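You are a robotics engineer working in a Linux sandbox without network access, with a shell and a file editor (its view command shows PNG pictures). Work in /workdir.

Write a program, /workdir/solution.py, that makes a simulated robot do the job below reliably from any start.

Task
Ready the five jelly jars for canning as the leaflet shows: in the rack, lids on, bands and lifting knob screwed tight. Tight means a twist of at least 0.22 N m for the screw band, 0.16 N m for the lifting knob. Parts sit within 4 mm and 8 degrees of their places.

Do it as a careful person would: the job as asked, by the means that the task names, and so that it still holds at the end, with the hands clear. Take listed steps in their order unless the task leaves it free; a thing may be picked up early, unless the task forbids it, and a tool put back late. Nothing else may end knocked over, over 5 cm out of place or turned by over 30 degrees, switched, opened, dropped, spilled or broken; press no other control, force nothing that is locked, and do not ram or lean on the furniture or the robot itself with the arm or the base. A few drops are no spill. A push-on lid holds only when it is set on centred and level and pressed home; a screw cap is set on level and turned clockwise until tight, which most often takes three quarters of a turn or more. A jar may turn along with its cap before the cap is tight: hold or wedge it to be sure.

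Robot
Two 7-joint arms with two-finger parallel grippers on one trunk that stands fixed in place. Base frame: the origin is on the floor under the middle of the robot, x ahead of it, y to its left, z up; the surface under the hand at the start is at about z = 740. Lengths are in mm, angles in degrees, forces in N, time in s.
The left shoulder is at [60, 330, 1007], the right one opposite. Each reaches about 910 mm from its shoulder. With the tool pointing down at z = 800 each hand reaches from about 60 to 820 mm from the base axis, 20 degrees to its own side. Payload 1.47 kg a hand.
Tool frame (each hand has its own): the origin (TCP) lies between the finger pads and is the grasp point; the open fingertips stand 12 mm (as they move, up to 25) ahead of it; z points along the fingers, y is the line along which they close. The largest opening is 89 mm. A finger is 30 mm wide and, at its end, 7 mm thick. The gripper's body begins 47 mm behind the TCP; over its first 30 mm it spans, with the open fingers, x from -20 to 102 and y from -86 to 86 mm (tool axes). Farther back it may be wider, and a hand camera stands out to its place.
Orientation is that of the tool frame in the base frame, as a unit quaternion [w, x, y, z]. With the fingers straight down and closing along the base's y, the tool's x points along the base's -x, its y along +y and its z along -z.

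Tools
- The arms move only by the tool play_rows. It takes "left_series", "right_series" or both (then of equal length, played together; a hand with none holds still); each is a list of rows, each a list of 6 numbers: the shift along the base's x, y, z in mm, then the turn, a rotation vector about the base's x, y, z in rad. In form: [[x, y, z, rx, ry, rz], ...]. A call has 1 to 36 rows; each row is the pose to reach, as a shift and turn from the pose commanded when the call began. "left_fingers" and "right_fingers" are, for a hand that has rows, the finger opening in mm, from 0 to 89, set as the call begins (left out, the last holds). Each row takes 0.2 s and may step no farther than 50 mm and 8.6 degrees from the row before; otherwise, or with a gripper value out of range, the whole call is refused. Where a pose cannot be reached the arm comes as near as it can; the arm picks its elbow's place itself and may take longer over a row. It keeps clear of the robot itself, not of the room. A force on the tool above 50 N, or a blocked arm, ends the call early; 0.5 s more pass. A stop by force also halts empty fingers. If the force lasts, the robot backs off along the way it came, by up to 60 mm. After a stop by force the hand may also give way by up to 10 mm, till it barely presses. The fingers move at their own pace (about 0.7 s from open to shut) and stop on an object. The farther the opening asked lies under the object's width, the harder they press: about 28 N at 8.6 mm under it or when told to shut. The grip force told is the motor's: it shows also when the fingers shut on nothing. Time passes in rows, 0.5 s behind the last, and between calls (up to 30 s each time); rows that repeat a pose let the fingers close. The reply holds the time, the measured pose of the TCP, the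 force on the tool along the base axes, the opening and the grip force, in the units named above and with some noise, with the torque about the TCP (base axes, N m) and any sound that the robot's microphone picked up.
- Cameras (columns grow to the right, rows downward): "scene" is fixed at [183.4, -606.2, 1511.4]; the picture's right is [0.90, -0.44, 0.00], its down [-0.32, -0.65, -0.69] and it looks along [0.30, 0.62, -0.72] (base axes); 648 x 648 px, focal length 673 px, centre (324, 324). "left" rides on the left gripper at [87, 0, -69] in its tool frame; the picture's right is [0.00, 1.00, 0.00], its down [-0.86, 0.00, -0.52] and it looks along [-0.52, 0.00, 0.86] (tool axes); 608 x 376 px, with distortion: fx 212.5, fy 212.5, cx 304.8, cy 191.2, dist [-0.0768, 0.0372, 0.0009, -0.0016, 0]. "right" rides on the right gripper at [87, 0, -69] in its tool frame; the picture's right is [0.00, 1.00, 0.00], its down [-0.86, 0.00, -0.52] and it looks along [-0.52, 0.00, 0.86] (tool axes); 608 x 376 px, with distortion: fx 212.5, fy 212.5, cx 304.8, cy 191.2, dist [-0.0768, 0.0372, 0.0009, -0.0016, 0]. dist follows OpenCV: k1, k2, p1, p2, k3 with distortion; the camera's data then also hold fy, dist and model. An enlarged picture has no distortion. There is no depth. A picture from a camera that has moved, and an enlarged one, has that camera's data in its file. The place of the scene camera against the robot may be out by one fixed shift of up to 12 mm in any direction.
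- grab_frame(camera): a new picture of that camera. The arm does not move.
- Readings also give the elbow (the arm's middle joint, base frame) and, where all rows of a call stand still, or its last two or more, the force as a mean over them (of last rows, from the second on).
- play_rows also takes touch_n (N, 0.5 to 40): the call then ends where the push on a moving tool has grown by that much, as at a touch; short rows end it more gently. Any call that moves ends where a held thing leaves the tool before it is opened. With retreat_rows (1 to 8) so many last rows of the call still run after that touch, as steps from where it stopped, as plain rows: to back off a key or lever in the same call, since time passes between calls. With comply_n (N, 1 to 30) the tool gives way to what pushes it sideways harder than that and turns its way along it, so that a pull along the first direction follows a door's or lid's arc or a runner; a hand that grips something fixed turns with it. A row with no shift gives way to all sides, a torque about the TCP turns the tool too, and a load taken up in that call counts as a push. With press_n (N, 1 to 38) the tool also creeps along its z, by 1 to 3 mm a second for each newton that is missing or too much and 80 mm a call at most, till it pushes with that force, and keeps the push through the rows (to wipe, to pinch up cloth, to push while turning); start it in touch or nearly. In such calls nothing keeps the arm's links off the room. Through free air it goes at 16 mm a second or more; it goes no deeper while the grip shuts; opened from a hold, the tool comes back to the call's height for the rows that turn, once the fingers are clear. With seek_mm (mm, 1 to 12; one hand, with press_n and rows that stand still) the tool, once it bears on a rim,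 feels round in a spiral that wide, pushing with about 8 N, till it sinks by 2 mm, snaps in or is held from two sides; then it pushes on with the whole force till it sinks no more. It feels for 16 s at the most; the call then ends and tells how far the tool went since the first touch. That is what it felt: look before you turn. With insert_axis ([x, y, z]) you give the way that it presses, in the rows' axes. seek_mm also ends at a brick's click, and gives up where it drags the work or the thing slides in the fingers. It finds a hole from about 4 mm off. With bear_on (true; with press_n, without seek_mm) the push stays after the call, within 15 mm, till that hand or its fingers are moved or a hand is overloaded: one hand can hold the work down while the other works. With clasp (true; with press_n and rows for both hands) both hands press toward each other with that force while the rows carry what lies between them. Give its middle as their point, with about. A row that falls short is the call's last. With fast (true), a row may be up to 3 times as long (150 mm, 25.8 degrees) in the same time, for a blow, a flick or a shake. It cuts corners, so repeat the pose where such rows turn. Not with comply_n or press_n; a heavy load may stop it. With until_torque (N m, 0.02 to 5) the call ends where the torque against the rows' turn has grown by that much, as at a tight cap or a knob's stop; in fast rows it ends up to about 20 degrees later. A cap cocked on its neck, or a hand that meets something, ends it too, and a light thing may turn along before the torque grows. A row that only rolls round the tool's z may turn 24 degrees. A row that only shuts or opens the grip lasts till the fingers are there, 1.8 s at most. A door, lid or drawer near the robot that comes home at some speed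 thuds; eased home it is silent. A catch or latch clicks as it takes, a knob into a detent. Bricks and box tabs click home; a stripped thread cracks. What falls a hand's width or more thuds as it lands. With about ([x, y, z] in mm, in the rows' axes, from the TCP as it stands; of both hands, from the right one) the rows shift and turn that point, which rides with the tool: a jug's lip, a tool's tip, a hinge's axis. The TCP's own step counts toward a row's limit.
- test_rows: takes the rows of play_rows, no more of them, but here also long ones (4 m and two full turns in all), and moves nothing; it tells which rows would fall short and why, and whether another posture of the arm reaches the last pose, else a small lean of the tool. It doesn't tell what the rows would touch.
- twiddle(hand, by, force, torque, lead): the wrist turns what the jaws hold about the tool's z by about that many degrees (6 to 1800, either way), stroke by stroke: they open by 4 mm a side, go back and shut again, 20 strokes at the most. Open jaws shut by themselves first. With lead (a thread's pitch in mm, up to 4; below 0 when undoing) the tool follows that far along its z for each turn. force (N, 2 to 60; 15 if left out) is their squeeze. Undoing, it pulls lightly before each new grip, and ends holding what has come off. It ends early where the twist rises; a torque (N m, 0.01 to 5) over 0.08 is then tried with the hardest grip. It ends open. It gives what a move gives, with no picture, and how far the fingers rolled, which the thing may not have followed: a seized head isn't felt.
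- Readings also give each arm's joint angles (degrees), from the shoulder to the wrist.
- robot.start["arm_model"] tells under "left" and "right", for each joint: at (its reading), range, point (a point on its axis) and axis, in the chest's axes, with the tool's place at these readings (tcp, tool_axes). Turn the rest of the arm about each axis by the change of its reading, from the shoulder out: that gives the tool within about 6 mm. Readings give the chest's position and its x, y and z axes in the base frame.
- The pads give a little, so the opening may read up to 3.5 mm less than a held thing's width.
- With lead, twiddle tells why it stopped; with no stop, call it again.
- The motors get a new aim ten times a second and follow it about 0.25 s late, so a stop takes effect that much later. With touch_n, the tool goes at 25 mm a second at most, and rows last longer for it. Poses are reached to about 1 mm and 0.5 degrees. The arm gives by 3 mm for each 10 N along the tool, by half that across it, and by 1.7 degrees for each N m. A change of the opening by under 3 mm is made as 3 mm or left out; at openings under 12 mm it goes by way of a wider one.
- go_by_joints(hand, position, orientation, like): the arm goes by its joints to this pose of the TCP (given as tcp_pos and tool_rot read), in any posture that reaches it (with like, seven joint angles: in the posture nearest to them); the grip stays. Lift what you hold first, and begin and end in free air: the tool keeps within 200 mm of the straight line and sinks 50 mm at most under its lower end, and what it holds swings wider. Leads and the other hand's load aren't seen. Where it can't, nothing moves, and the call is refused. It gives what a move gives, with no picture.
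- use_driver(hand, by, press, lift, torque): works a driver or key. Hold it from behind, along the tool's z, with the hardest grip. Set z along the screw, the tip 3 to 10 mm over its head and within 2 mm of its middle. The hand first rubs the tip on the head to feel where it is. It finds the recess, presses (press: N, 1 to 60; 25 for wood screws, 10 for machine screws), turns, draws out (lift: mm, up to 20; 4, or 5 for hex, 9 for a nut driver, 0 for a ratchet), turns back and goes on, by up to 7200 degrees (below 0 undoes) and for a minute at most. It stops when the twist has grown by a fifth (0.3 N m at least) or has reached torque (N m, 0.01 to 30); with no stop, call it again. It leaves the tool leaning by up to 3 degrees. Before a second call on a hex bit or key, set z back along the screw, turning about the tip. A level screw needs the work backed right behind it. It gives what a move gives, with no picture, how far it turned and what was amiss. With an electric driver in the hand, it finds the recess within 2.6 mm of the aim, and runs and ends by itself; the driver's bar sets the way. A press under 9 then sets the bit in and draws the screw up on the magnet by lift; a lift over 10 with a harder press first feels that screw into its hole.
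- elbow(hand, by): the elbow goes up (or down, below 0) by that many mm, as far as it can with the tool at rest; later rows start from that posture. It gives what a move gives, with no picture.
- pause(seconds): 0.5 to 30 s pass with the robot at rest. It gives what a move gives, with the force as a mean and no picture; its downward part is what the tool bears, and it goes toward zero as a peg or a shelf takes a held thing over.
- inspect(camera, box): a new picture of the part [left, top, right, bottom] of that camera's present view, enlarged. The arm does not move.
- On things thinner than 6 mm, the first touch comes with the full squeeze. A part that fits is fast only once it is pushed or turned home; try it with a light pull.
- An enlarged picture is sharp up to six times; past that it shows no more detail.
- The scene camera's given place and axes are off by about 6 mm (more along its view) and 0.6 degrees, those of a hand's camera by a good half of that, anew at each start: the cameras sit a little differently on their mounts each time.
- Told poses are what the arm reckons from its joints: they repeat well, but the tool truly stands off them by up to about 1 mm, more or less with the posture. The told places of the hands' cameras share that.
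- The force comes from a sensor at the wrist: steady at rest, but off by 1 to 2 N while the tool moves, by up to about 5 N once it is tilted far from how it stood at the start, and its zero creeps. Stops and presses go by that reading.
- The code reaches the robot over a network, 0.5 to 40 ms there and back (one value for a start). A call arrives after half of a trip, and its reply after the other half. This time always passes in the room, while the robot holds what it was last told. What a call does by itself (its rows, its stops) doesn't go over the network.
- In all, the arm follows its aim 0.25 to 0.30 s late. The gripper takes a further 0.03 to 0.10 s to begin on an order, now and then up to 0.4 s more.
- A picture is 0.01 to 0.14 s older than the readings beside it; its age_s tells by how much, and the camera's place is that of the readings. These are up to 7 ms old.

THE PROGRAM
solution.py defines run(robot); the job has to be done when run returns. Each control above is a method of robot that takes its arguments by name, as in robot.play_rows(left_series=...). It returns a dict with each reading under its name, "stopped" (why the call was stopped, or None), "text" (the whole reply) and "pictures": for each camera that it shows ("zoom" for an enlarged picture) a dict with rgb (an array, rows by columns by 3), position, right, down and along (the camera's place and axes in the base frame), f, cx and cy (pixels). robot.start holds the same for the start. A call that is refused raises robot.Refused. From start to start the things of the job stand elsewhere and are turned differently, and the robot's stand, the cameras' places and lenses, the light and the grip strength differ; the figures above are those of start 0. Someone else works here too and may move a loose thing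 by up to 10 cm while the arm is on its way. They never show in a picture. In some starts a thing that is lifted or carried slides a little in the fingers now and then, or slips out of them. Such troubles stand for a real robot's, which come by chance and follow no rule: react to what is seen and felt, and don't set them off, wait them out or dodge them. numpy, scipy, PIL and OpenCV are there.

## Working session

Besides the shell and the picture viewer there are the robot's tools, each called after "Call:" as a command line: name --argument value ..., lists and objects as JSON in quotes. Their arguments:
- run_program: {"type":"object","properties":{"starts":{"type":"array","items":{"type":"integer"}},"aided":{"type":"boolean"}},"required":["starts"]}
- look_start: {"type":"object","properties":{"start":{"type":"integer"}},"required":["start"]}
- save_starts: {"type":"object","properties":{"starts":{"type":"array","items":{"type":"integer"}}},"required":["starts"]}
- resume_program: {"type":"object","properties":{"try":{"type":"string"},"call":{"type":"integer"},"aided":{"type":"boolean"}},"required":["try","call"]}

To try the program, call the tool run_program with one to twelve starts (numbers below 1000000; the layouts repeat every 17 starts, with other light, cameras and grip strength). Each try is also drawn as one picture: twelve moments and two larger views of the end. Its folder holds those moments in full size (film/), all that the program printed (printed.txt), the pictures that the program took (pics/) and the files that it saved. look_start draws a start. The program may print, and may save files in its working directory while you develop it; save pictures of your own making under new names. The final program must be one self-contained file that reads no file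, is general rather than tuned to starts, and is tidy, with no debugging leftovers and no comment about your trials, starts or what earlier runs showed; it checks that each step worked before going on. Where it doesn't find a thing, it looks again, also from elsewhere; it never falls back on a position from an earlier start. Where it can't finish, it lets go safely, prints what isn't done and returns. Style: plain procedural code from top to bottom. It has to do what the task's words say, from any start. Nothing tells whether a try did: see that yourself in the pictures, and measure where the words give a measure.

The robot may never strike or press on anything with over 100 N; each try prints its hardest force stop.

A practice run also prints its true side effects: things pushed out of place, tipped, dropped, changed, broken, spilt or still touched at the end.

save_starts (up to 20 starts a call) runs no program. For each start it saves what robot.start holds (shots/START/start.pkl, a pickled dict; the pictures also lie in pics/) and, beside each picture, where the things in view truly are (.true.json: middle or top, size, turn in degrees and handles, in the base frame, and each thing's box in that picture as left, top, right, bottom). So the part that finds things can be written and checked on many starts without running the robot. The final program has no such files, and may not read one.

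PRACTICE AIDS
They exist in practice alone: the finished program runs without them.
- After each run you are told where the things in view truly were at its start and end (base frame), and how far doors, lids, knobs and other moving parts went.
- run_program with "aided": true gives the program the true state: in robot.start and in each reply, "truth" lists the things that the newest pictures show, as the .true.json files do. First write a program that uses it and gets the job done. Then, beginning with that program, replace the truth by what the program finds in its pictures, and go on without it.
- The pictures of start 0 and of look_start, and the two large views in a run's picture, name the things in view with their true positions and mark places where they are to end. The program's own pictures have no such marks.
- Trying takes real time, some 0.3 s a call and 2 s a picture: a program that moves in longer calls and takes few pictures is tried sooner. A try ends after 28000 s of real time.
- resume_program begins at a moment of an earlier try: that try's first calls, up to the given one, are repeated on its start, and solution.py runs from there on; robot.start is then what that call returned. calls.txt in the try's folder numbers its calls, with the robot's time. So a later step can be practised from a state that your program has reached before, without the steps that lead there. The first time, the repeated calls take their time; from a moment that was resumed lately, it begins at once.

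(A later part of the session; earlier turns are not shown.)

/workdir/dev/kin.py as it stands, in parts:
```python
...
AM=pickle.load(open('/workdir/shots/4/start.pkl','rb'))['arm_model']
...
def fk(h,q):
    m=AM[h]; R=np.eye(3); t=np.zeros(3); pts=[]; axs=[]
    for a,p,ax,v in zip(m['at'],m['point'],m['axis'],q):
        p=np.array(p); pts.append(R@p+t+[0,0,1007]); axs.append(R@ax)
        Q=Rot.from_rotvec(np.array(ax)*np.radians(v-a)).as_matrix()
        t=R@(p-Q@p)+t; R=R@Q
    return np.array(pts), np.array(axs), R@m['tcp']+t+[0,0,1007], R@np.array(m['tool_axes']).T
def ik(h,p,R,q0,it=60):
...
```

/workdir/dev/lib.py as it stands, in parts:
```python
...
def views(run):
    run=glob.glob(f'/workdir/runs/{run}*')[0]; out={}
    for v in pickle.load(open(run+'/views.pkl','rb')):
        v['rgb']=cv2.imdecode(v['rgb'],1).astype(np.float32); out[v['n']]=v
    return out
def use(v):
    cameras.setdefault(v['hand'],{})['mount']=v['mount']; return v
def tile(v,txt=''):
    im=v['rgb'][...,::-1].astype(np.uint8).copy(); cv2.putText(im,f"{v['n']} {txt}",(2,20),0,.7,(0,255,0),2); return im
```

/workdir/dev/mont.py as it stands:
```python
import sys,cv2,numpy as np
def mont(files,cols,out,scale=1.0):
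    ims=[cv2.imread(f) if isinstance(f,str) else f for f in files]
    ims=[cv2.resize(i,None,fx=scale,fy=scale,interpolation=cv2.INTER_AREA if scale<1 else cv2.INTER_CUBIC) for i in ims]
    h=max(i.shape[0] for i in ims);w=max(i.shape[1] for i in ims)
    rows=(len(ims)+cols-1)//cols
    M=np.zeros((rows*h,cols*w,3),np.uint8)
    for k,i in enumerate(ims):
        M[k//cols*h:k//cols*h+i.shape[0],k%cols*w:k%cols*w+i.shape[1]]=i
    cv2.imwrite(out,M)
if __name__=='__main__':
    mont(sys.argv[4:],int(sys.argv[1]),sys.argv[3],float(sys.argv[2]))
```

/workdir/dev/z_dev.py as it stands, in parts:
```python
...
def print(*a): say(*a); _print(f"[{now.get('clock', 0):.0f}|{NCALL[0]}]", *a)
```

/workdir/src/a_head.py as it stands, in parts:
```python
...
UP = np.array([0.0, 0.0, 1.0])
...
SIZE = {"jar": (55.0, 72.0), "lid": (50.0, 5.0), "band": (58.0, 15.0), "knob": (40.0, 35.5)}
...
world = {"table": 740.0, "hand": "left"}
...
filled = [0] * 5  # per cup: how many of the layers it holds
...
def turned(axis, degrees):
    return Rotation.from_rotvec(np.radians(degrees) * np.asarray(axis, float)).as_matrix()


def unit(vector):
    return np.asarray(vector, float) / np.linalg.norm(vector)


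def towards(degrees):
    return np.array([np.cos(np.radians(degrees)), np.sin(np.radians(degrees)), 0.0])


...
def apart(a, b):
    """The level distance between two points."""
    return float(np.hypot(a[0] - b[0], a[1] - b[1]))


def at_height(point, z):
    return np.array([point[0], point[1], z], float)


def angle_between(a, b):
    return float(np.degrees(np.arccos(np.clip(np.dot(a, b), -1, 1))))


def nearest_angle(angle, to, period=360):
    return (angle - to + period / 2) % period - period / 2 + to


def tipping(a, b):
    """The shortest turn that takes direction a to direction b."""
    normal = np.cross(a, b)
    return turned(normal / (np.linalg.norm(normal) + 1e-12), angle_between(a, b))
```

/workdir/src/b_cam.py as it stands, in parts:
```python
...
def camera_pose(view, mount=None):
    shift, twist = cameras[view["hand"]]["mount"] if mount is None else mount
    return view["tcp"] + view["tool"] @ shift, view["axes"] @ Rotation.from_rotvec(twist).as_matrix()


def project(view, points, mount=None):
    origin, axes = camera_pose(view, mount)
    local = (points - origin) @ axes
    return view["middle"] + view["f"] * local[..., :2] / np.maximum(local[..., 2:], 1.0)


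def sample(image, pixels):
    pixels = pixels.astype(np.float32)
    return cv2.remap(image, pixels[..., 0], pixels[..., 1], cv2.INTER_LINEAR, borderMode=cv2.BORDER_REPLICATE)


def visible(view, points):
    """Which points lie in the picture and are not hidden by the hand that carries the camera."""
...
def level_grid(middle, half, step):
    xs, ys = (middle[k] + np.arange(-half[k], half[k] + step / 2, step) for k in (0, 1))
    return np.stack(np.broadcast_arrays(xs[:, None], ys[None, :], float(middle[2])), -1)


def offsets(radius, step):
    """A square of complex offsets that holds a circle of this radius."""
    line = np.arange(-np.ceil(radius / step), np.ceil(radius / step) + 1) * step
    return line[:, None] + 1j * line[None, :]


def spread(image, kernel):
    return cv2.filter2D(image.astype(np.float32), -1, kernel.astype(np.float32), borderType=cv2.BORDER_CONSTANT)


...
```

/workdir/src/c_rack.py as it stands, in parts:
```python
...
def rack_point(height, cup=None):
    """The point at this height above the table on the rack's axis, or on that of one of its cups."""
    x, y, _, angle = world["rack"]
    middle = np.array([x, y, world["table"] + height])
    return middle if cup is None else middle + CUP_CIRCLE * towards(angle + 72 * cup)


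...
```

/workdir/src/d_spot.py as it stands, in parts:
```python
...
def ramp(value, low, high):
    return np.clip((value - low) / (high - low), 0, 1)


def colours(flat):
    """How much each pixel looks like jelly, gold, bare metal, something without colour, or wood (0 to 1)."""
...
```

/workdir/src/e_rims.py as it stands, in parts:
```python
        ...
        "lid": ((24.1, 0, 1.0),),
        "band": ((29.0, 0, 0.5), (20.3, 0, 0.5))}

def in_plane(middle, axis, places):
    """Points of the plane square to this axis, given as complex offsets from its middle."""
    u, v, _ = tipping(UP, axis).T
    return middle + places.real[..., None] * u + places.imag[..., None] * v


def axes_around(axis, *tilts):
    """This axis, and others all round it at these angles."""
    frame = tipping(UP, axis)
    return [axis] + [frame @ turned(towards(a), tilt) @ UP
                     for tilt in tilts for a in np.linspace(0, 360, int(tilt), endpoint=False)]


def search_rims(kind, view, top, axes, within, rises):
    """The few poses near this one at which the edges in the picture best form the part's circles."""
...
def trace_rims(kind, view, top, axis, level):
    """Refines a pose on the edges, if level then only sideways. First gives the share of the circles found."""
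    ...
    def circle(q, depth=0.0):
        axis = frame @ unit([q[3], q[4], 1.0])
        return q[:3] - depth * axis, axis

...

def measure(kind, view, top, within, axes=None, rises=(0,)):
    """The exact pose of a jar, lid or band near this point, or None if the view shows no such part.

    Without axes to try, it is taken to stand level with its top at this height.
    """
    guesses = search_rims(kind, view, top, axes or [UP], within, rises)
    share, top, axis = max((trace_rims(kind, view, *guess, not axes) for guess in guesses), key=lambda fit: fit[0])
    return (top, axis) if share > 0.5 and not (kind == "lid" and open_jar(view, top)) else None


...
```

View /workdir/tmp/m.png

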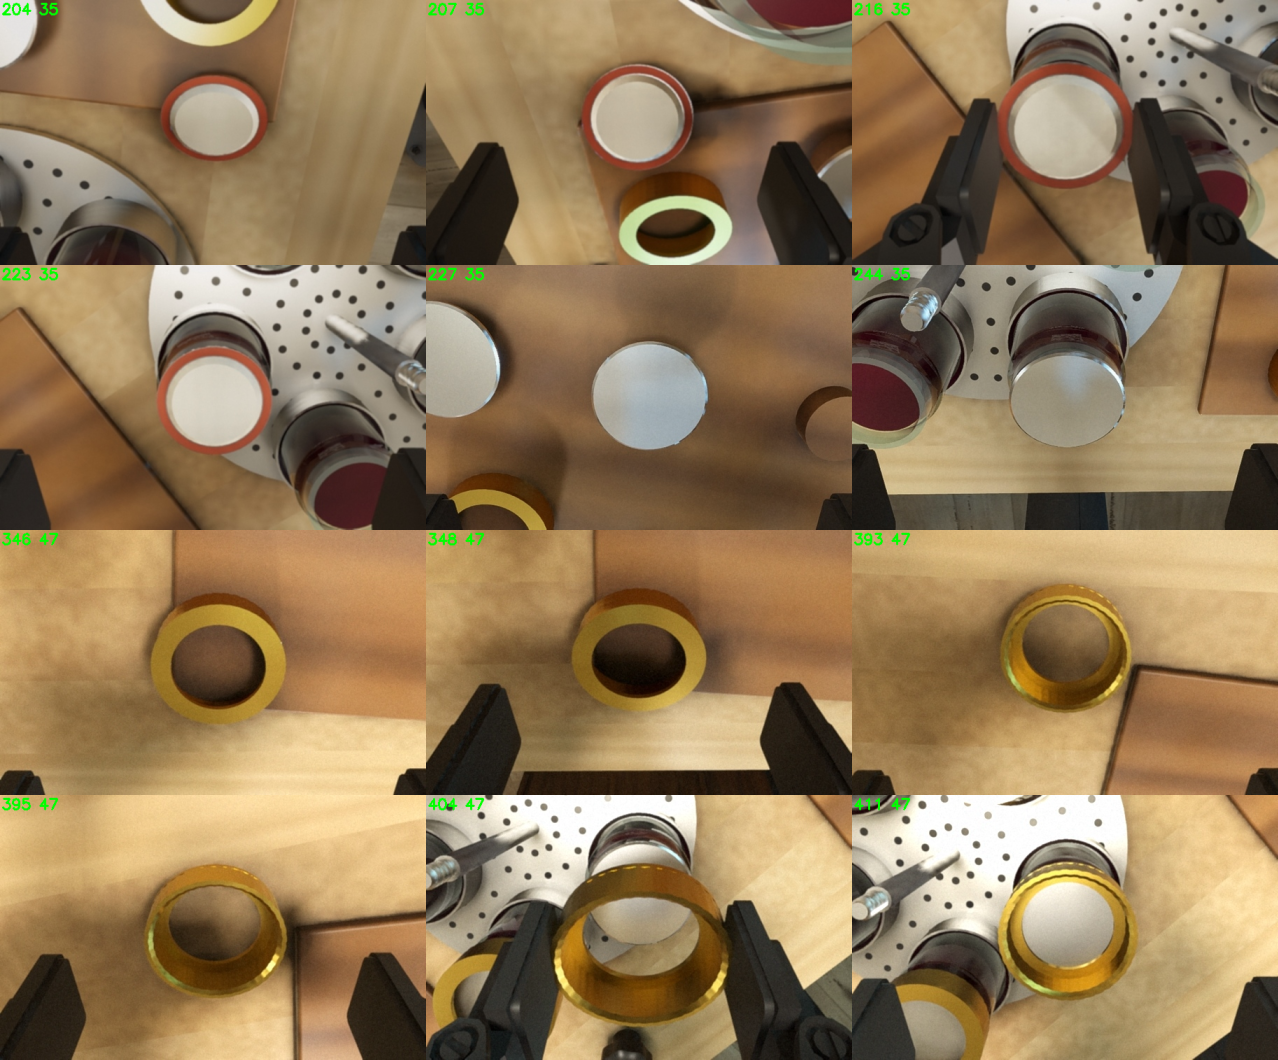

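```bash
cd /workdir; grep -E "NOT FOUND near \[7[0-9][0-9]\.? ?[0-9]? +4|stock jar" runs/031_start37/log.txt | sed -n '2,6p' | cut -c1-120; sed -n '96,113p' runs/031_start40/log.txt | cut -c1-130; cd dev; python - <<'P'
from lib import *
V=views('031_start37'); W=views('031_start40')
def near(V,p):
    return [k for k,v in V.items() if v['P'] is not None and apart(v['P'],p)<45]
a=near(V,(765,418)); b=near(W,(710,335)); print(a[:12],b)
a=[k for k in a if k>100][:3]; b=[k for k in b if k>135][:4]
mont([tile(V[k],'37') for k in a+[a[0]+2,a[0]+4]if k in V]+[tile(W[k],'40') for k in b],3,'/workdir/tmp/m.png',.7)
P
```

```text
[157|116] stock jar [[590, 274], [756, 316], [580, 362], [762, 430]]
[252|177]    jar l free q0.46 NOT FOUND near [762. 430. 819.]
[258|181] stock jar [[768, 420]]
[261|183]    jar l free q0.48 NOT FOUND near [768. 420. 819.]
[267|187] stock jar [[768, 418]]
[282|204]    jar l free q0.49 NOT FOUND near [702.6 348.8 819. ]
[287|208] stock jar [[702, 348]]
[289|210]    jar l free q0.48 NOT FOUND near [702.6 348.8 819. ]
[295|214] stock jar [[702, 348]]
[297|216]    jar l free q0.51 [710.6 350.5 806.8] d[  8.    1.7 -12.2] tilt 3.9 err [ 8.9 13.5 -4.1] t90
[297|216] pick jar left 15
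[301|218]    jar l free q0.49 NOT FOUND near [710.6 350.5 806.8]
[307|222] stock jar [[702, 350]]
[307|222]    gap 88.7 0.1 [-24  15  31 104 -26  48  52]
[309|224]    jar l free q0.49 NOT FOUND near [702.6 350.5 819. ]
[314|228] stock jar [[700, 350]]
[317|230]    jar l free q0.49 NOT FOUND near [700.6 350.5 819. ]
[322|234] stock jar [[700, 350]]
[324|236]    jar l free q0.50 [711.  352.2 813.6] d[10.4  1.7 -5.4] tilt 2.7 err [ 8.5 15.6  2.6] t90
[328|238] pick jar left 15
[331|240]    jar l free q0.52 [717.1 352.5 815.1] d[6.1 0.3 1.5] tilt 2.5 err [14.2 15.9  4.1] t90
[335|242]    feel True [ 1.3  0.9 17.7] [0.2, 0.1, 0.8]
[335|242] Mishap: the fingers met something beside the jar.
[177, 183, 189, 195, 201, 207, 213, 219, 225, 231, 237, 243] [48, 50, 172, 178, 180, 186, 192, 198, 204, 210, 216, 218, 224, 230, 236, 240, 260, 262, 268, 270, 276, 278, 284, 290, 292, 298, 304, 310, 314, 334, 336, 342, 344, 350, 356, 358]
```

View /workdir/tmp/m.png

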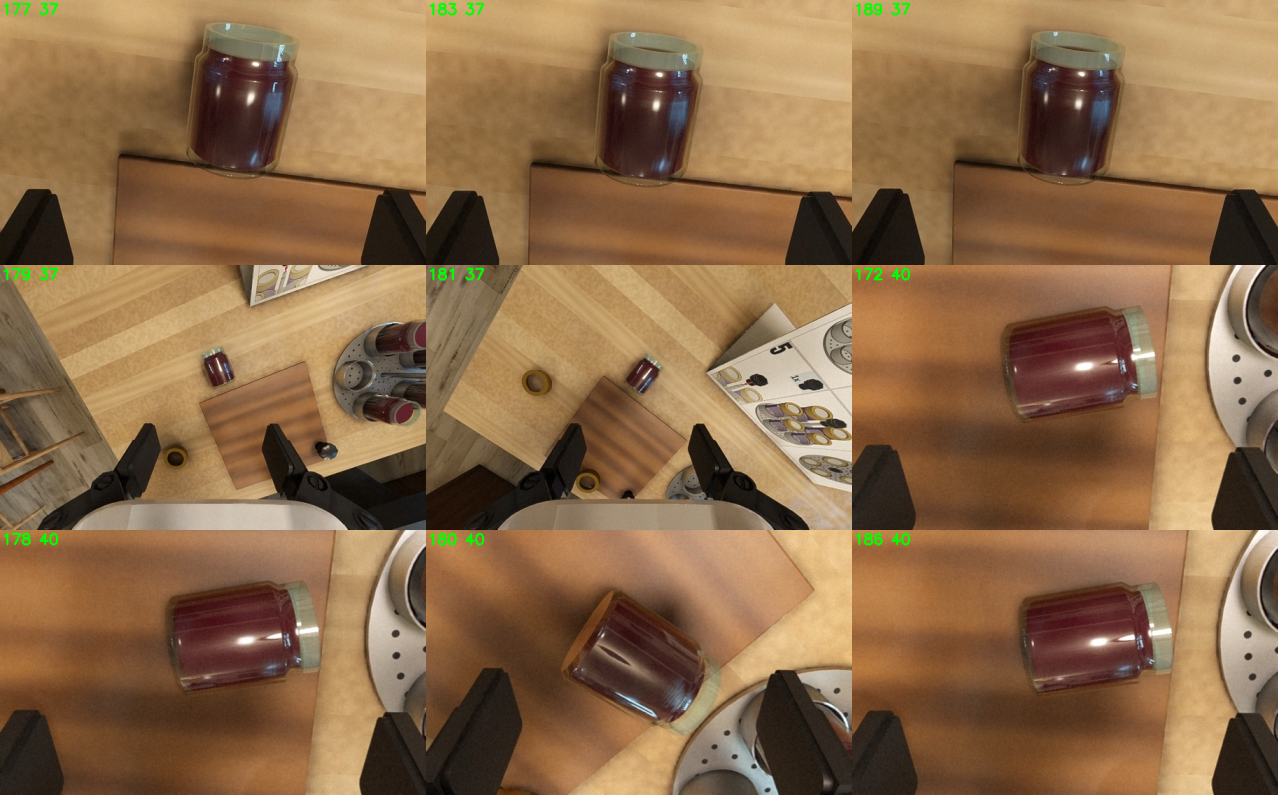

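```bash
cd /workdir; cat dev/kin.py; cat dev/t_hold.py; python - <<'P'
import glob,re,numpy as np,collections
Q=collections.defaultdict(list)
for f in glob.glob('/workdir/runs/031_*/log.txt'):
    for l in open(f):
        m=re.search(r'(jar|lid|band) [lr] (free|level) q([\d.]+) \[.*err \[(.*?)\] t(\d+)',l)
        if m:
            e=np.array(m[4].split(),float)
            if np.abs(e).max()<4 and int(m[5])<40: Q[m[1],m[2]].append(float(m[3]))
for k,v in Q.items(): print(k,len(v),np.percentile(v,[0,2,5,25,50]))
P
```

```text
import numpy as np, pickle
from scipy.spatial.transform import Rotation as Rot
from scipy.optimize import least_squares
AM=pickle.load(open('/workdir/shots/4/start.pkl','rb'))['arm_model']
def rz(d): return Rot.from_euler('z',d,degrees=True).as_matrix()
def ry(d): return Rot.from_euler('y',d,degrees=True).as_matrix()
DOWN=np.diag([-1.,1,-1])
def ori(yaw,lean=0): return rz(yaw)@ry(-lean)@DOWN
def fk(h,q):
    m=AM[h]; R=np.eye(3); t=np.zeros(3); pts=[]; axs=[]
    for a,p,ax,v in zip(m['at'],m['point'],m['axis'],q):
        p=np.array(p); pts.append(R@p+t+[0,0,1007]); axs.append(R@ax)
        Q=Rot.from_rotvec(np.array(ax)*np.radians(v-a)).as_matrix()
        t=R@(p-Q@p)+t; R=R@Q
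    return np.array(pts), np.array(axs), R@m['tcp']+t+[0,0,1007], R@np.array(m['tool_axes']).T
def ik(h,p,R,q0,it=60):
    q=np.array(q0,float); lo,hi=np.array(AM[h]['range']).T
    for k in range(it):
        P,A,t,Q=fk(h,q)
        e=np.r_[p-t,200*Rot.from_matrix(R@Q.T).as_rotvec()]
        if np.abs(e).max()<.05: return q,0
        J=np.r_[np.cross(A,t-P).T,200*A.T]
        d=J.T@np.linalg.solve(J@J.T+100*np.eye(6),e)
        d*=min(1,.4/np.abs(d).max())
        q=np.clip(q+np.degrees(d),lo,hi)
    return q,np.abs(e).max()
if __name__=='__main__':
    rng=np.random.default_rng(0)
    h='right'; lo,hi=np.array(AM[h]['range']).T
    for rack in [(560,40),(521,86),(710,148)]:
      for az in (216,):
        e=14; J=np.r_[np.array(rack)+73*np.array([np.cos(np.radians(216)),np.sin(np.radians(216))]),787]
        R=ori(az,-(90-e)); p=J-15*R[:,2]
        out=[]
        for k in range(150):
            q,err=ik(h,p,R,rng.uniform(lo,hi))
            if err==0:
                P,A,t,Q=fk(h,q); out.append((np.minimum(q-lo,hi-q).min(),q,P))
        print(rack,az,R[:,0].round(2))
        for m,q,P in sorted(out,key=lambda o:-o[0]):
            if P[4][2]>830 and P[3][2]>900 and m>10: print('  ',round(m),q.round(0),'elb',P[3].round(0),'wr',P[4].round(0))
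from kin import *
np.set_printoptions(suppress=True,precision=0,linewidth=160)
h='right'; lo,hi=np.array(AM[h]['range']).T
for az in (180,195,210):
  print('heading',az-180)
  for y in (-60,0,50,100,150,220):
    row=''
    for x in (440,480,520,560,620,680,720,780):
        q=np.array([20,52,45,120,-130,93,145.]); m=99; e=0; low=9999
        for phi,back,up in ((216,90,120),(216,60,0),(216,15,0),(180,15,0),(144,15,0),(144,60,0),(216,60,0)):
            J=np.array([x+73*np.cos(np.radians(phi)),y+73*np.sin(np.radians(phi)),787+up]); R=ori(az,-77)
            q,err=ik(h,J-back*R[:,2],R,q,150); e=max(e,err); mm=np.minimum(q-lo,hi-q)
            if mm.min()<m: m=mm.min(); j=mm.argmin()+1
        row+=f' {m:3.0f}j{j}{"!" if e else " "}'
    print(f'{y:5d}',row)
('jar', 'free') 177 [0.77 0.78 0.81 0.86 0.89]
('jar', 'level') 126 [0.51  0.575 0.61  0.82  0.85 ]
('lid', 'level') 244 [0.53   0.59   0.6315 0.79   0.91  ]
('band', 'free') 228 [0.8    0.8254 0.87   0.92   0.96  ]
('band', 'level') 50 [0.5    0.5588 0.6225 0.8225 0.88  ]
('lid', 'free') 1 [0.95 0.95 0.95 0.95 0.95]
```

```bash
cd /workdir/dev; cat > t_face.py <<'P'
from kin import *
np.set_printoptions(suppress=True,precision=0,linewidth=160)
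print(np.array(AM['left']['range']).tolist(), np.array(AM['right']['range']).tolist())
rng=np.random.default_rng(0); h='left'; lo,hi=np.array(AM[h]['range']).T
for x,y,z in ((520,0,960),(600,100,960),(600,-100,960),(700,0,960)):
  for roll in (0,45,-45,90,-90):
    zt=np.array([0,-1.,0]); xt=np.array([np.sin(np.radians(roll)),0,np.cos(np.radians(roll))]); R=np.stack([xt,np.cross(zt,xt),zt],1)
    out=[]
    for k in range(40):
        q,err=ik(h,np.array([x,y+20,z]),R,rng.uniform(lo,hi))
        if err==0:
            P,A,t,Q=fk(h,q)
            if P[3][2]>950: out.append((np.minimum(q-lo,hi-q).min(),q,P))
    if out:
        m,q,P=max(out,key=lambda o:o[0]); print(x,y,z,roll,round(m),q,'elb',P[3],'wr',P[4])
    else: print(x,y,z,roll,'none')
P
python t_face.py
```

```text
[[-175.0, 175.0], [-116.0, 118.0], [-175.0, 175.0], [-3.0, 181.0], [-175.0, 175.0], [-95.0, 178.0], [-175.0, 175.0]] [[-175.0, 175.0], [-116.0, 118.0], [-175.0, 175.0], [-3.0, 181.0], [-175.0, 175.0], [-95.0, 178.0], [-175.0, 175.0]]
520 0 960 0 37 [ -36.   77.   63.   93. -138.  -46.   51.] elb [ 323.  462. 1051.] wr [579. 267. 912.]
520 0 960 45 58 [ 55.  33. -52. 123. 112. 106. -96.] elb [ 202.  200. 1234.] wr [ 472.  267. 1019.]
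520 0 960 -45 42 [ -31.   68.   52.   95. -122.  -53.   -4.] elb [ 325.  440. 1086.] wr [570. 267. 902.]
520 0 960 90 59 [-24.  27.  36. 122.  89.  72. -56.] elb [ 229.  371. 1248.] wr [ 477.  267. 1023.]
520 0 960 -90 51 [-20.  26.  32. 122.  90.  74. 124.] elb [ 228.  363. 1251.] wr [ 477.  267. 1023.]
600 100 960 0 49 [ -59.   69.   74.  109.   36.   49. -118.] elb [ 247.  542. 1100.] wr [533. 367. 996.]
600 100 960 45 62 [-53.  56.  63. 107.  52.  59. -83.] elb [ 252.  505. 1153.] wr [ 540.  367. 1007.]
600 100 960 -45 26 [ -29.   80.   56.   60. -144.  -69.   21.] elb [ 339.  432. 1028.] wr [669. 367. 929.]
600 100 960 90 76 [ -2.  34.  -2. 105.  88.  94. -49.] elb [ 266.  341. 1222.] wr [ 550.  367. 1017.]
600 100 960 -90 42 [ 29.  42. -42. 105. 105. 113. 133.] elb [ 272.  251. 1200.] wr [ 548.  367. 1015.]
600 -100 960 0 46 [ -30.   68.   72.  100.   53.   33. -129.] elb [ 325.  428. 1101.] wr [ 541.  167. 1008.]
600 -100 960 45 76 [ -6.  42.  32.  98.  90.  62. -94.] elb [ 291.  325. 1194.] wr [ 550.  167. 1017.]
600 -100 960 -45 29 [   4.   76.   27.   50. -106.  -66.   12.] elb [ 353.  285. 1032.] wr [664. 167. 919.]
600 -100 960 90 78 [  6.  39.  16.  98.  97.  70. -48.] elb [ 280.  292. 1204.] wr [ 550.  167. 1017.]
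600 -100 960 -90 42 [ 17.  38.   2.  98. 103.  76. 133.] elb [ 271.  265. 1207.] wr [ 549.  167. 1016.]
700 0 960 0 54 [ -23.   63.   50.   77.   57.   60. -121.] elb [ 330.  401. 1110.] wr [ 635.  267. 1000.]
700 0 960 45 64 [ -8.  54.  23.  75.  79.  74. -81.] elb [ 325.  347. 1141.] wr [ 639.  267. 1005.]
700 0 960 -45 28 [ -35.   90.   85.   80.    6.   45. -142.] elb [ 330.  455. 1000.] wr [625. 267. 970.]
700 0 960 90 60 [-18.  58.  40.  76.  66.  66. -34.] elb [ 328.  380. 1126.] wr [ 637.  267. 1003.]
700 0 960 -90 32 [  9.  52.  -5.  75.  97.  87. 143.] elb [ 319.  293. 1148.] wr [ 639.  267. 1006.]
```

```bash
cd /workdir/dev; cat > t_up.py <<'P'
from lib import *
V=views('031_start35'); W=views('031_start47'); J=views('031_start37'); K=views('031_start40')
def flat(v,top,axis=UP,r=42):
    use(v); im=sample(v['rgb'],project(v,in_plane(np.array(top,float),axis,offsets(r,0.15))))[...,::-1].astype(np.uint8).copy()
    c=im.shape[0]//2
    for k in range(-40,41,5):
        cv2.line(im,(c+int(k/.15),c-4),(c+int(k/.15),c+4),(0,255,0),1); cv2.line(im,(c-4,c+int(k/.15)),(c+4,c+int(k/.15)),(0,255,0),1)
    return im
def tr(v,k,p): 
    return min([t for t in v['truth'] if t['name'].endswith(k)],key=lambda t:apart(t['centre'],p))
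t=tr(V[223],'lid',(718,106)); print(t)
t2=tr(W[395],'band',(694,363)); print(t2)
t3=tr(J[183],'jar',(765,418)); print(t3)
t4=tr(K[178],'jar',(710,335)); print(t4)
ims=[flat(V[223],[*t['centre'][:2],820]),flat(V[223],[*t['centre'][:2],823]),flat(W[395],[*t2['centre'][:2],755]),flat(W[395],[*t2['centre'][:2],740]),flat(J[183],t3['centre']),flat(K[178],t4['centre'])]
mont(ims,3,'/workdir/tmp/m.png',.8)
P
python t_up.py
```

```text
{'name': 'flat jar lid', 'centre': [719.0, 105.0, 820.0], 'size': [50.0, 50.0, 5.0], 'yaw': -141.0, 'tilt': 180, 'foot_top_z': [818.0, 823.0]}Traceback (most recent call last):
  File "/workdir/dev/t_up.py", line 12, in <module>
    t2=tr(W[395],'band',(694,363)); print(t2)
  File "/workdir/dev/t_up.py", line 10, in tr
    return min([t for t in v['truth'] if t['name'].endswith(k)],key=lambda t:apart(t['centre'],p))
ValueError: min() iterable argument is empty
```

View /workdir/tmp/m.png

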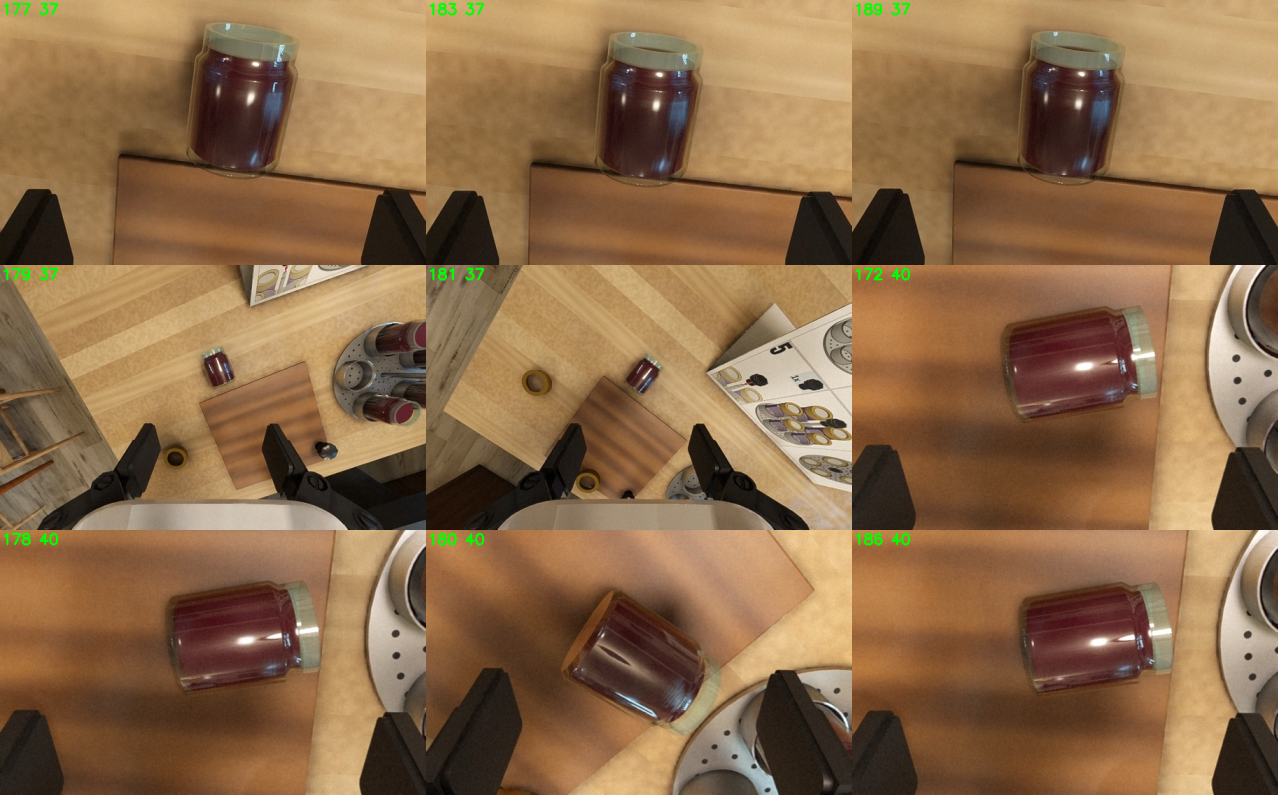

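```bash
cd /workdir/dev; sed -i "s/^t2=tr.*/t2={'centre':[693.5,363,747]}/; s/^t3=tr.*/t3={'centre':[765,418,768]}/; s/^t4=tr.*/t4={'centre':[710,335,774]}/" t_up.py; python t_up.py | tail -1
```

```text
{'name': 'flat jar lid', 'centre': [719.0, 105.0, 820.0], 'size': [50.0, 50.0, 5.0], 'yaw': -141.0, 'tilt': 180, 'foot_top_z': [818.0, 823.0]}
```

View /workdir/tmp/m.png

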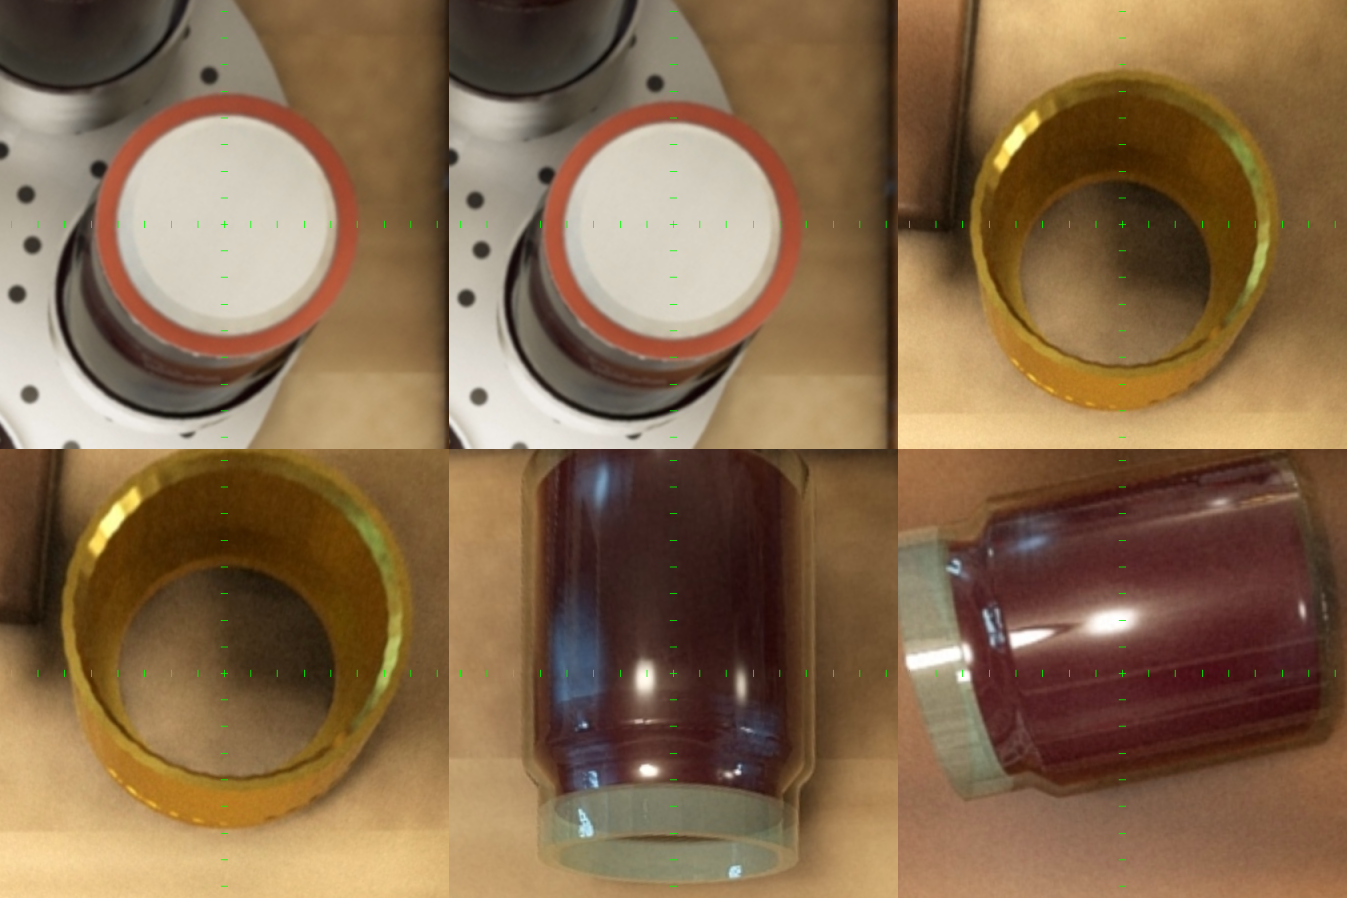

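```bash
cd /workdir; cp -r src src_v1; python - <<'P'
p='src/e_rims.py'; s=open(p).read()
s=s.replace('''        "band": ((29.0, 0, 0.5), (20.3, 0, 0.5))}''','''        "band": ((29.0, 0, 0.5), (20.3, 0, 0.5)),
        "upturned lid": ((24.6, 3, 0.5), (20.7, 3, 0.5)),
        "upturned band": ((28.7, 0, 0.35), (26.2, 1.5, 0.25), (20.3, 14, 0.4))}''')
s=s.replace('''def measure(kind, view, top, within, axes=None, rises=(0,)):''','''def measure(kind, view, top, within, axes=None, rises=(0,), least=0.5):''').replace("share > 0.5 and","share > least and")
open(p,'w').write(s)
P
cat > src/f_knob.py <<'E'


# ---------------------------------------------------------------- measuring by the outline

def rings(edges, angles=range(0, 360, 15)):
    return np.array([radius * towards(angle) - depth * UP for radius, depth in edges for angle in angles])


# The corners of the convex pieces that show dark, from the middle of the part's top: the knob's
# domed, eight-lobed head and its stem, and the jelly in a jar's neck and body.
LOBES = [45 * lobe + side for lobe in range(8) for side in (-2.5, 2.5)]
PIECES = {"knob": (rings(((0, 0), (17, 4.3), (19.7, 6.3), (19.7, 17.3)), LOBES), rings(((11.6, 17.3), (11.6, 35.5)))),
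          "jar": (rings(((21.3, 8.8), (21.3, 18))), rings(((22.5, 16), (24.3, 18.5), (24.3, 66), (23, 67.5))))}
COMPASS = np.array([towards(angle)[:2] for angle in range(0, 360, 5)])


def dark_edges(kind, view, middle):
    """Edge pixels near this point, their directions from dark to bright, and the pixels per mm there."""
    origin, axes = camera_pose(view)
    distance = (middle - origin) @ axes[:, 2]
    scale = view["f"] / distance
    logs = cv2.GaussianBlur(np.log(view["rgb"][..., int(kind == "jar")] + 25), (0, 0), 0.3 * scale)
    down, right = (np.clip(1000 * scale * slope, -3e4, 3e4).astype(np.int16) for slope in np.gradient(logs))
    rows, columns = (index[::3] for index in np.nonzero(cv2.Canny(right, down, 60, 120, L2gradient=True)))
    pixels = np.stack([columns, rows], 1).astype(float)
    points = origin + distance * np.c_[(pixels - view["middle"]) / view["f"], np.ones(len(rows))] @ axes.T
    keep = (np.linalg.norm(points - middle, axis=1) < SIZE[kind][0] + 2) & visible(view, points[:, None])[:, 0]
    slopes = np.stack([right[rows, columns], down[rows, columns]], 1).astype(float)[keep]
    return pixels[keep], slopes / np.linalg.norm(slopes, axis=1, keepdims=True), scale


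def outside(kind, view, top, frame, pixels):
    """How far these pixels lie outside the part's outline, and the outward direction there."""
    beyond = np.array([pixels @ COMPASS.T - (project(view, top + piece @ frame.T) @ COMPASS.T).max(0)
                       for piece in PIECES[kind]])
    nearer = beyond[beyond.max(2).argmin(0), np.arange(len(pixels))]
    return nearer.max(1), COMPASS[nearer.argmax(1)]


def trace_outline(kind, views, edges, middle, frame, widths):
    """Refines a pose on the edges: the length of outline found in the poorest view, the middle and the axes."""
    q = first = np.r_[middle, 0.0, 0.0, 0.0]

    def place(q):
        spun = frame @ Rotation.from_rotvec(q[3:] / 20).as_matrix()
        return q[:3] + SIZE[kind][1] / 2 * spun[:, 2], spun

    def near_outline(q, limit):
        for view, (pixels, slopes, scale) in zip(views, edges):
            distances, directions = outside(kind, view, *place(q), pixels)
            yield view, pixels[(np.abs(distances) < limit * scale) & ((directions * slopes).sum(1) > 0.85)], scale

    def misses(q):
        rows = [outside(kind, view, *place(q), pixels)[0] / scale for view, pixels, scale in matched]
        return np.r_[np.concatenate(rows), 0.05 * (q - first)]

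    for width in widths:
        matched = list(near_outline(q, width))
        q = least_squares(misses, q, loss="cauchy", f_scale=width / 4, max_nfev=6, diff_step=1e-5).x
    return min(3 * len(pixels) / scale for _, pixels, scale in near_outline(q, 0.7)), q[:3], place(q)[1]


def measure_outline(kind, views, middle):
    """The pose of the knob, or of a toppled jar, near this point; None if not all views show it."""
    tilts = ((90, 30),) if kind == "jar" else ((0, 360), (25, 60), (67, 30))
    frames = [turned(towards(way), tilt) for tilt, step in tilts for way in range(0, 360, step)]
    edges = [dark_edges(kind, view, middle) for view in views]
    rough = [trace_outline(kind, views, edges, middle, frame, (9, 4)) for frame in frames]
    fine = [trace_outline(kind, views, edges, middle, frame @ turned(UP, spin), (3, 1.5, 1))
            for _, middle, frame in sorted(rough, key=lambda fit: -fit[0])[:4] for spin in (0, 15, 30)]
    found, middle, frame = max(fine, key=lambda fit: fit[0])
    return (middle + SIZE[kind][1] / 2 * frame[:, 2], frame[:, 2]) if found > 1.4 * SIZE[kind][0] else None
E
git mv 2>/dev/null; mv src/f_knob.py src/f_outline.py
cat >> src/d_spot.py <<'E'


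def spot_bare_places(views):
    """Places around the rack that show no edge of a board or of any thing, the barest first."""
    step = 4.0
    grid = level_grid(rack_point(3), (160, 480), step)
    slopes = []
    for view in views:
        logs = cv2.GaussianBlur(np.log(sample(view["rgb"], project(view, grid)) + 25), (0, 0), 0.8)
        slope = ndimage.maximum_filter(np.hypot(*np.gradient(logs, axis=(0, 1))).max(-1), 3)
        slopes.append(np.ma.array(slope, mask=~ndimage.binary_erosion(visible(view, grid), iterations=3)))
    rough = np.ma.median(np.ma.stack(slopes), 0).filled(1.0)
    rough = ndimage.maximum_filter(rough, footprint=np.abs(offsets(44, step)) <= 44, mode="constant", cval=1.0)
    rough, places = rough[::5, ::5].ravel(), grid[::5, ::5].reshape(-1, 3)
    return rough, places
E
cd dev; cat > t_up2.py <<'P'
from lib import *
import lib
V=views('031_start35'); W=views('031_start47'); J=views('031_start37'); K=views('031_start40')
world['table']=740
def share(kind,v,top,within=18,axes=axes_around(UP,7,13),rises=(-8,-4,0)):
    use(v); g=search_rims(kind,v,np.array(top,float),axes,within,rises)
    s,t,a=max((trace_rims(kind,v,*x,False) for x in g),key=lambda f:f[0]); return f'{s:.2f} {t.round(1)} {angle_between(a,UP):.0f}'
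for n,top in ((204,(596,-88,757)),(207,(596,-88,757)),(223,(718,106,826)),(227,(696,-218,766)),(246,(696,-130,766)),(244,(639,-8,824))):
    print('lid',n,share('upturned lid',V[n],top),'|',share('lid',V[n],top))
for n,top in ((393,(692,362,762)),(395,(692,362,762)),(411,(511,-95,838)),(413,(511,-95,838)),(346,(460,328,762)),(348,(460,328,762)),(344,(603,11,830))):
    print('band',n,share('upturned band',W[n],top),'|',share('band',W[n],top))
orig=trace_outline; S=[]
def tr(*a):
    r=orig(*a); S.append(round(r[0])); return r
lib.trace_outline=tr
for vs,m in (([J[177],J[179],J[181]],(768,420,771)),([J[177]],(760,412,771)),([K[172],K[180]],(704,342,771)),([K[172],K[180],K[218]],(715,330,771))):
    t=time.time(); S.clear(); r=measure_outline('jar',[use(v) for v in vs],np.array(m,float)); print(r and ((r[0]-36*r[1]).round(1),r[1].round(2)),S,round(time.time()-t,1))
P
python t_up2.py
```

```text
lid 204 0.93 [596.5 -88.2 751.3] 17 | 0.98 [596.6 -90.8 752.8] 17
lid 207 0.95 [596.8 -87.  752.6] 18 | 0.78 [597.9 -95.6 739.2] 14
lid 223 0.96 [719.  105.5 822.3] 1 | 0.94 [719.6 105.3 821.6] 1
lid 227 0.48 [ 703.4 -222.4  770.7] 13 | 0.98 [ 699.  -221.5  763.8] 1
lid 246 0.47 [ 706.4 -130.4  771.1] 36 | 0.97 [ 699.9 -133.4  763.9] 1
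lid 244 0.51 [643.4  -8.  823.5] 8 | 0.99 [637.6  -8.1 818. ] 0
band 393 0.72 [693.9 363.3 755.9] 0 | 0.69 [694.2 363.4 745.5] 9
band 395 0.71 [694.3 363.2 755.8] 1 | 0.61 [696.2 362.3 750.7] 11
band 411 0.77 [511.9 -95.6 836.3] 1 | 0.64 [511.7 -95.2 822.7] 14
band 413 0.79 [511.8 -95.7 835.8] 0 | 0.65 [511.7 -95.6 823.7] 12
band 346 0.45 [452.8 326.9 759. ] 9 | 0.95 [459.8 327.1 761.9] 1
band 348 0.47 [468.5 327.6 760.1] 2 | 0.95 [460.4 327.9 762.1] 0
band 344 0.51 [605.6  10.2 830.6] 3 | 0.92 [602.2  11.1 827.2] 0
(array([764.2, 417. , 766.9]), array([ 1.  , -0.02,  0.02])) [47, 13, 22, 86, 64, 21, 13, 0, 56, 69, 52, 13, 91, 91, 91, 65, 65, 65, 65, 65, 65, 65, 65, 65] 1.2
(array([759.5, 417.3, 770.5]), array([-0.99,  0.01, -0.1 ])) [56, 60, 85, 113, 62, 40, 50, 61, 66, 155, 61, 34, 177, 177, 177, 126, 126, 126, 92, 92, 92, 69, 69, 69] 0.7
(array([701.9, 339.6, 774.3]), array([-0.24,  0.95, -0.18])) [142, 89, 51, 22, 34, 49, 98, 77, 40, 32, 27, 57, 152, 152, 152, 158, 158, 158, 90, 90, 90, 90, 90, 90] 1.5
None [27, 59, 31, 34, 28, 13, 35, 27, 32, 28, 21, 41, 73, 73, 73, 41, 41, 41, 44, 44, 45, 34, 34, 34] 2.0
```

```bash
cd /workdir/dev; cat > t_up3.py <<'P'
from lib import *
J=views('031_start37'); K=views('031_start40')
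ims=[]
for v,m,a in ((J[177],(765,418,767.5),(1,0,0)),(J[181],(765,418,767.5),(1,0,0)),(K[172],(710,335,774.5),(.22,-.97,0)),(K[180],(710,335,774.5),(.22,-.97,0)),(K[218],(710,335,774.5),(.22,-.97,0)),(K[240],(710,335,774.5),(.22,-.97,0))):
    use(v); m=np.array(m,float); a=unit(a); px,sl,sc=dark_edges('jar',v,m); im=tile(v)
    for p in px.astype(int): cv2.circle(im,tuple(p),1,(0,255,0),-1)
    for piece in PIECES['jar']:
        h=cv2.convexHull((project(v,m+36*a+piece@tipping(UP,a).T)*8).astype(np.int32)); cv2.polylines(im,[h],True,(255,255,0),1,cv2.LINE_AA,3)
    c=project(v,m).astype(int); r=int(52*sc); im=cv2.copyMakeBorder(im,r,r,r,r,0)[c[1]:c[1]+2*r,c[0]:c[0]+2*r]; ims.append(cv2.resize(im,(440,440)))
mont(ims,3,'/workdir/tmp/m.png',1)
P
python t_up3.py
```

```text
(no output)
```

View /workdir/tmp/m.png

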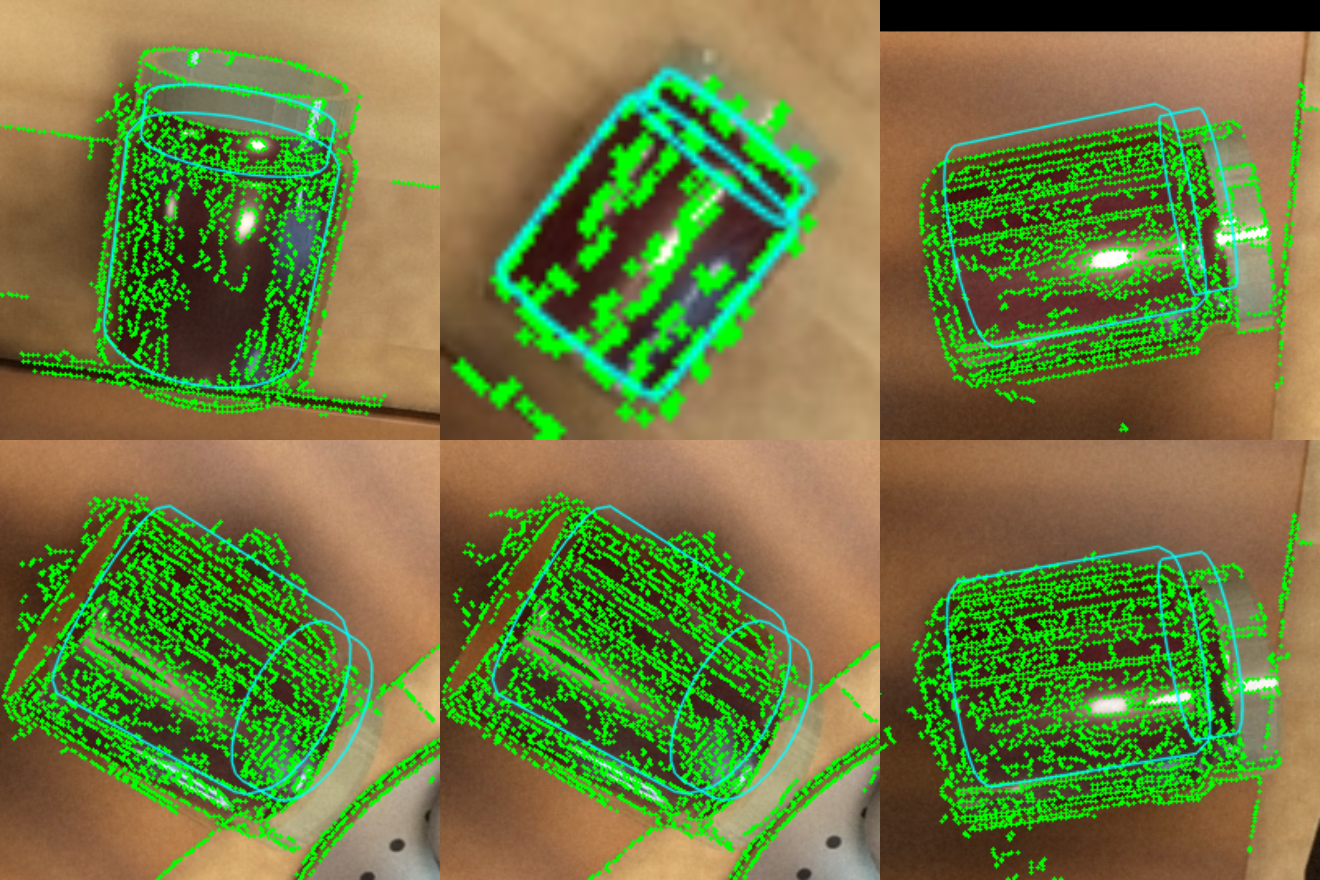

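```bash
cd /workdir; rm src/f_outline.py; cp src_v1/f_knob.py src/f_knob.py; cat >> src/e_rims.py <<'E'


def measure_toppled(view, middle):
    """The pose of a jar that lies on its side near this point, seen from above; None if there is none."""
    middle, square = at_height(middle, world["table"] + 31), offsets(48, 1.0)
    grid = in_plane(middle, UP, offsets(80, 1.0))
    flat = cv2.GaussianBlur(sample(view["rgb"], project(view, grid)), (0, 0), 0.7)
    red, green, blue = np.moveaxis(flat + 4, -1, 0)
    body = np.maximum(colours(flat)["jelly"], ramp(blue / green, 1.0, 1.2) * ramp(green, 160, 120))
    neck = ramp(green / red, 0.8, 0.95) * (1 - body)
    fits = []
    for way in range(0, 360, 3):
        place = square / np.exp(1j * np.radians(way))
        along, across = place.real, np.abs(place.imag)
        jelly = (np.abs(along + 2) < 30) & (across < 24.5)
        around = (np.abs(along + 2) < 38) & (across < 32) & ~jelly
        mouth = (np.abs(along - 34) < 4) & (across < 20)
        score = spread(body, jelly / jelly.sum() - around / around.sum()) + 0.3 * spread(neck, mouth / mouth.sum())
        fits.append((score.max(), way, grid[np.unravel_index(score.argmax(), score.shape)]))
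    score, way, middle = max(fits, key=lambda fit: fit[0])
    return (middle + 36 * towards(way), towards(way)) if score > 0.65 else None
E
cd dev; cat > t_up3.py <<'P'
from lib import *
import lib,inspect
src=open('/workdir/src/e_rims.py').read(); src=src[src.index('def measure_toppled'):].replace("    return (middle + 36","    print(round(score,2),way,middle.round(1),'flip',round(max(f[0] for f in fits if abs(nearest_angle(f[1]-way,0))>90),2)); global B; B=np.dstack([body,neck,0*neck])\n    return (middle + 36"); exec(src)
J=views('031_start37'); K=views('031_start40'); world['table']=740; ims=[]
for v,m in [(J[n],(768,420,0)) for n in (177,179,181,183)]+[(K[n],(704,345,0)) for n in (172,174,176,178,180,218)]+[(K[48],(680,410,0)),(J[66],(701,419,0))]:
    measure_toppled(use(v),np.array(m,float)); ims.append(cv2.resize((B*255).astype(np.uint8),(300,300)))
mont(ims,4,'/workdir/tmp/m.png',1)
P
python t_up3.py
```

```text
0.64 357 [760. 417. 771.] flip 0.35
0.75 0 [764. 417. 771.] flip 0.46
0.67 0 [763. 417. 771.] flip 0.38
0.61 0 [758. 416. 771.] flip 0.33
0.82 285 [700. 335. 771.] flip 0.54
0.76 282 [704. 336. 771.] flip 0.48
0.79 282 [703. 336. 771.] flip 0.5
0.78 285 [700. 334. 771.] flip 0.49
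0.37 291 [697. 321. 771.] flip 0.23
0.37 282 [699. 321. 771.] flip 0.24
0.74 276 [650. 450. 771.] flip 0.67
0.73 180 [679. 416. 771.] flip 0.64
```

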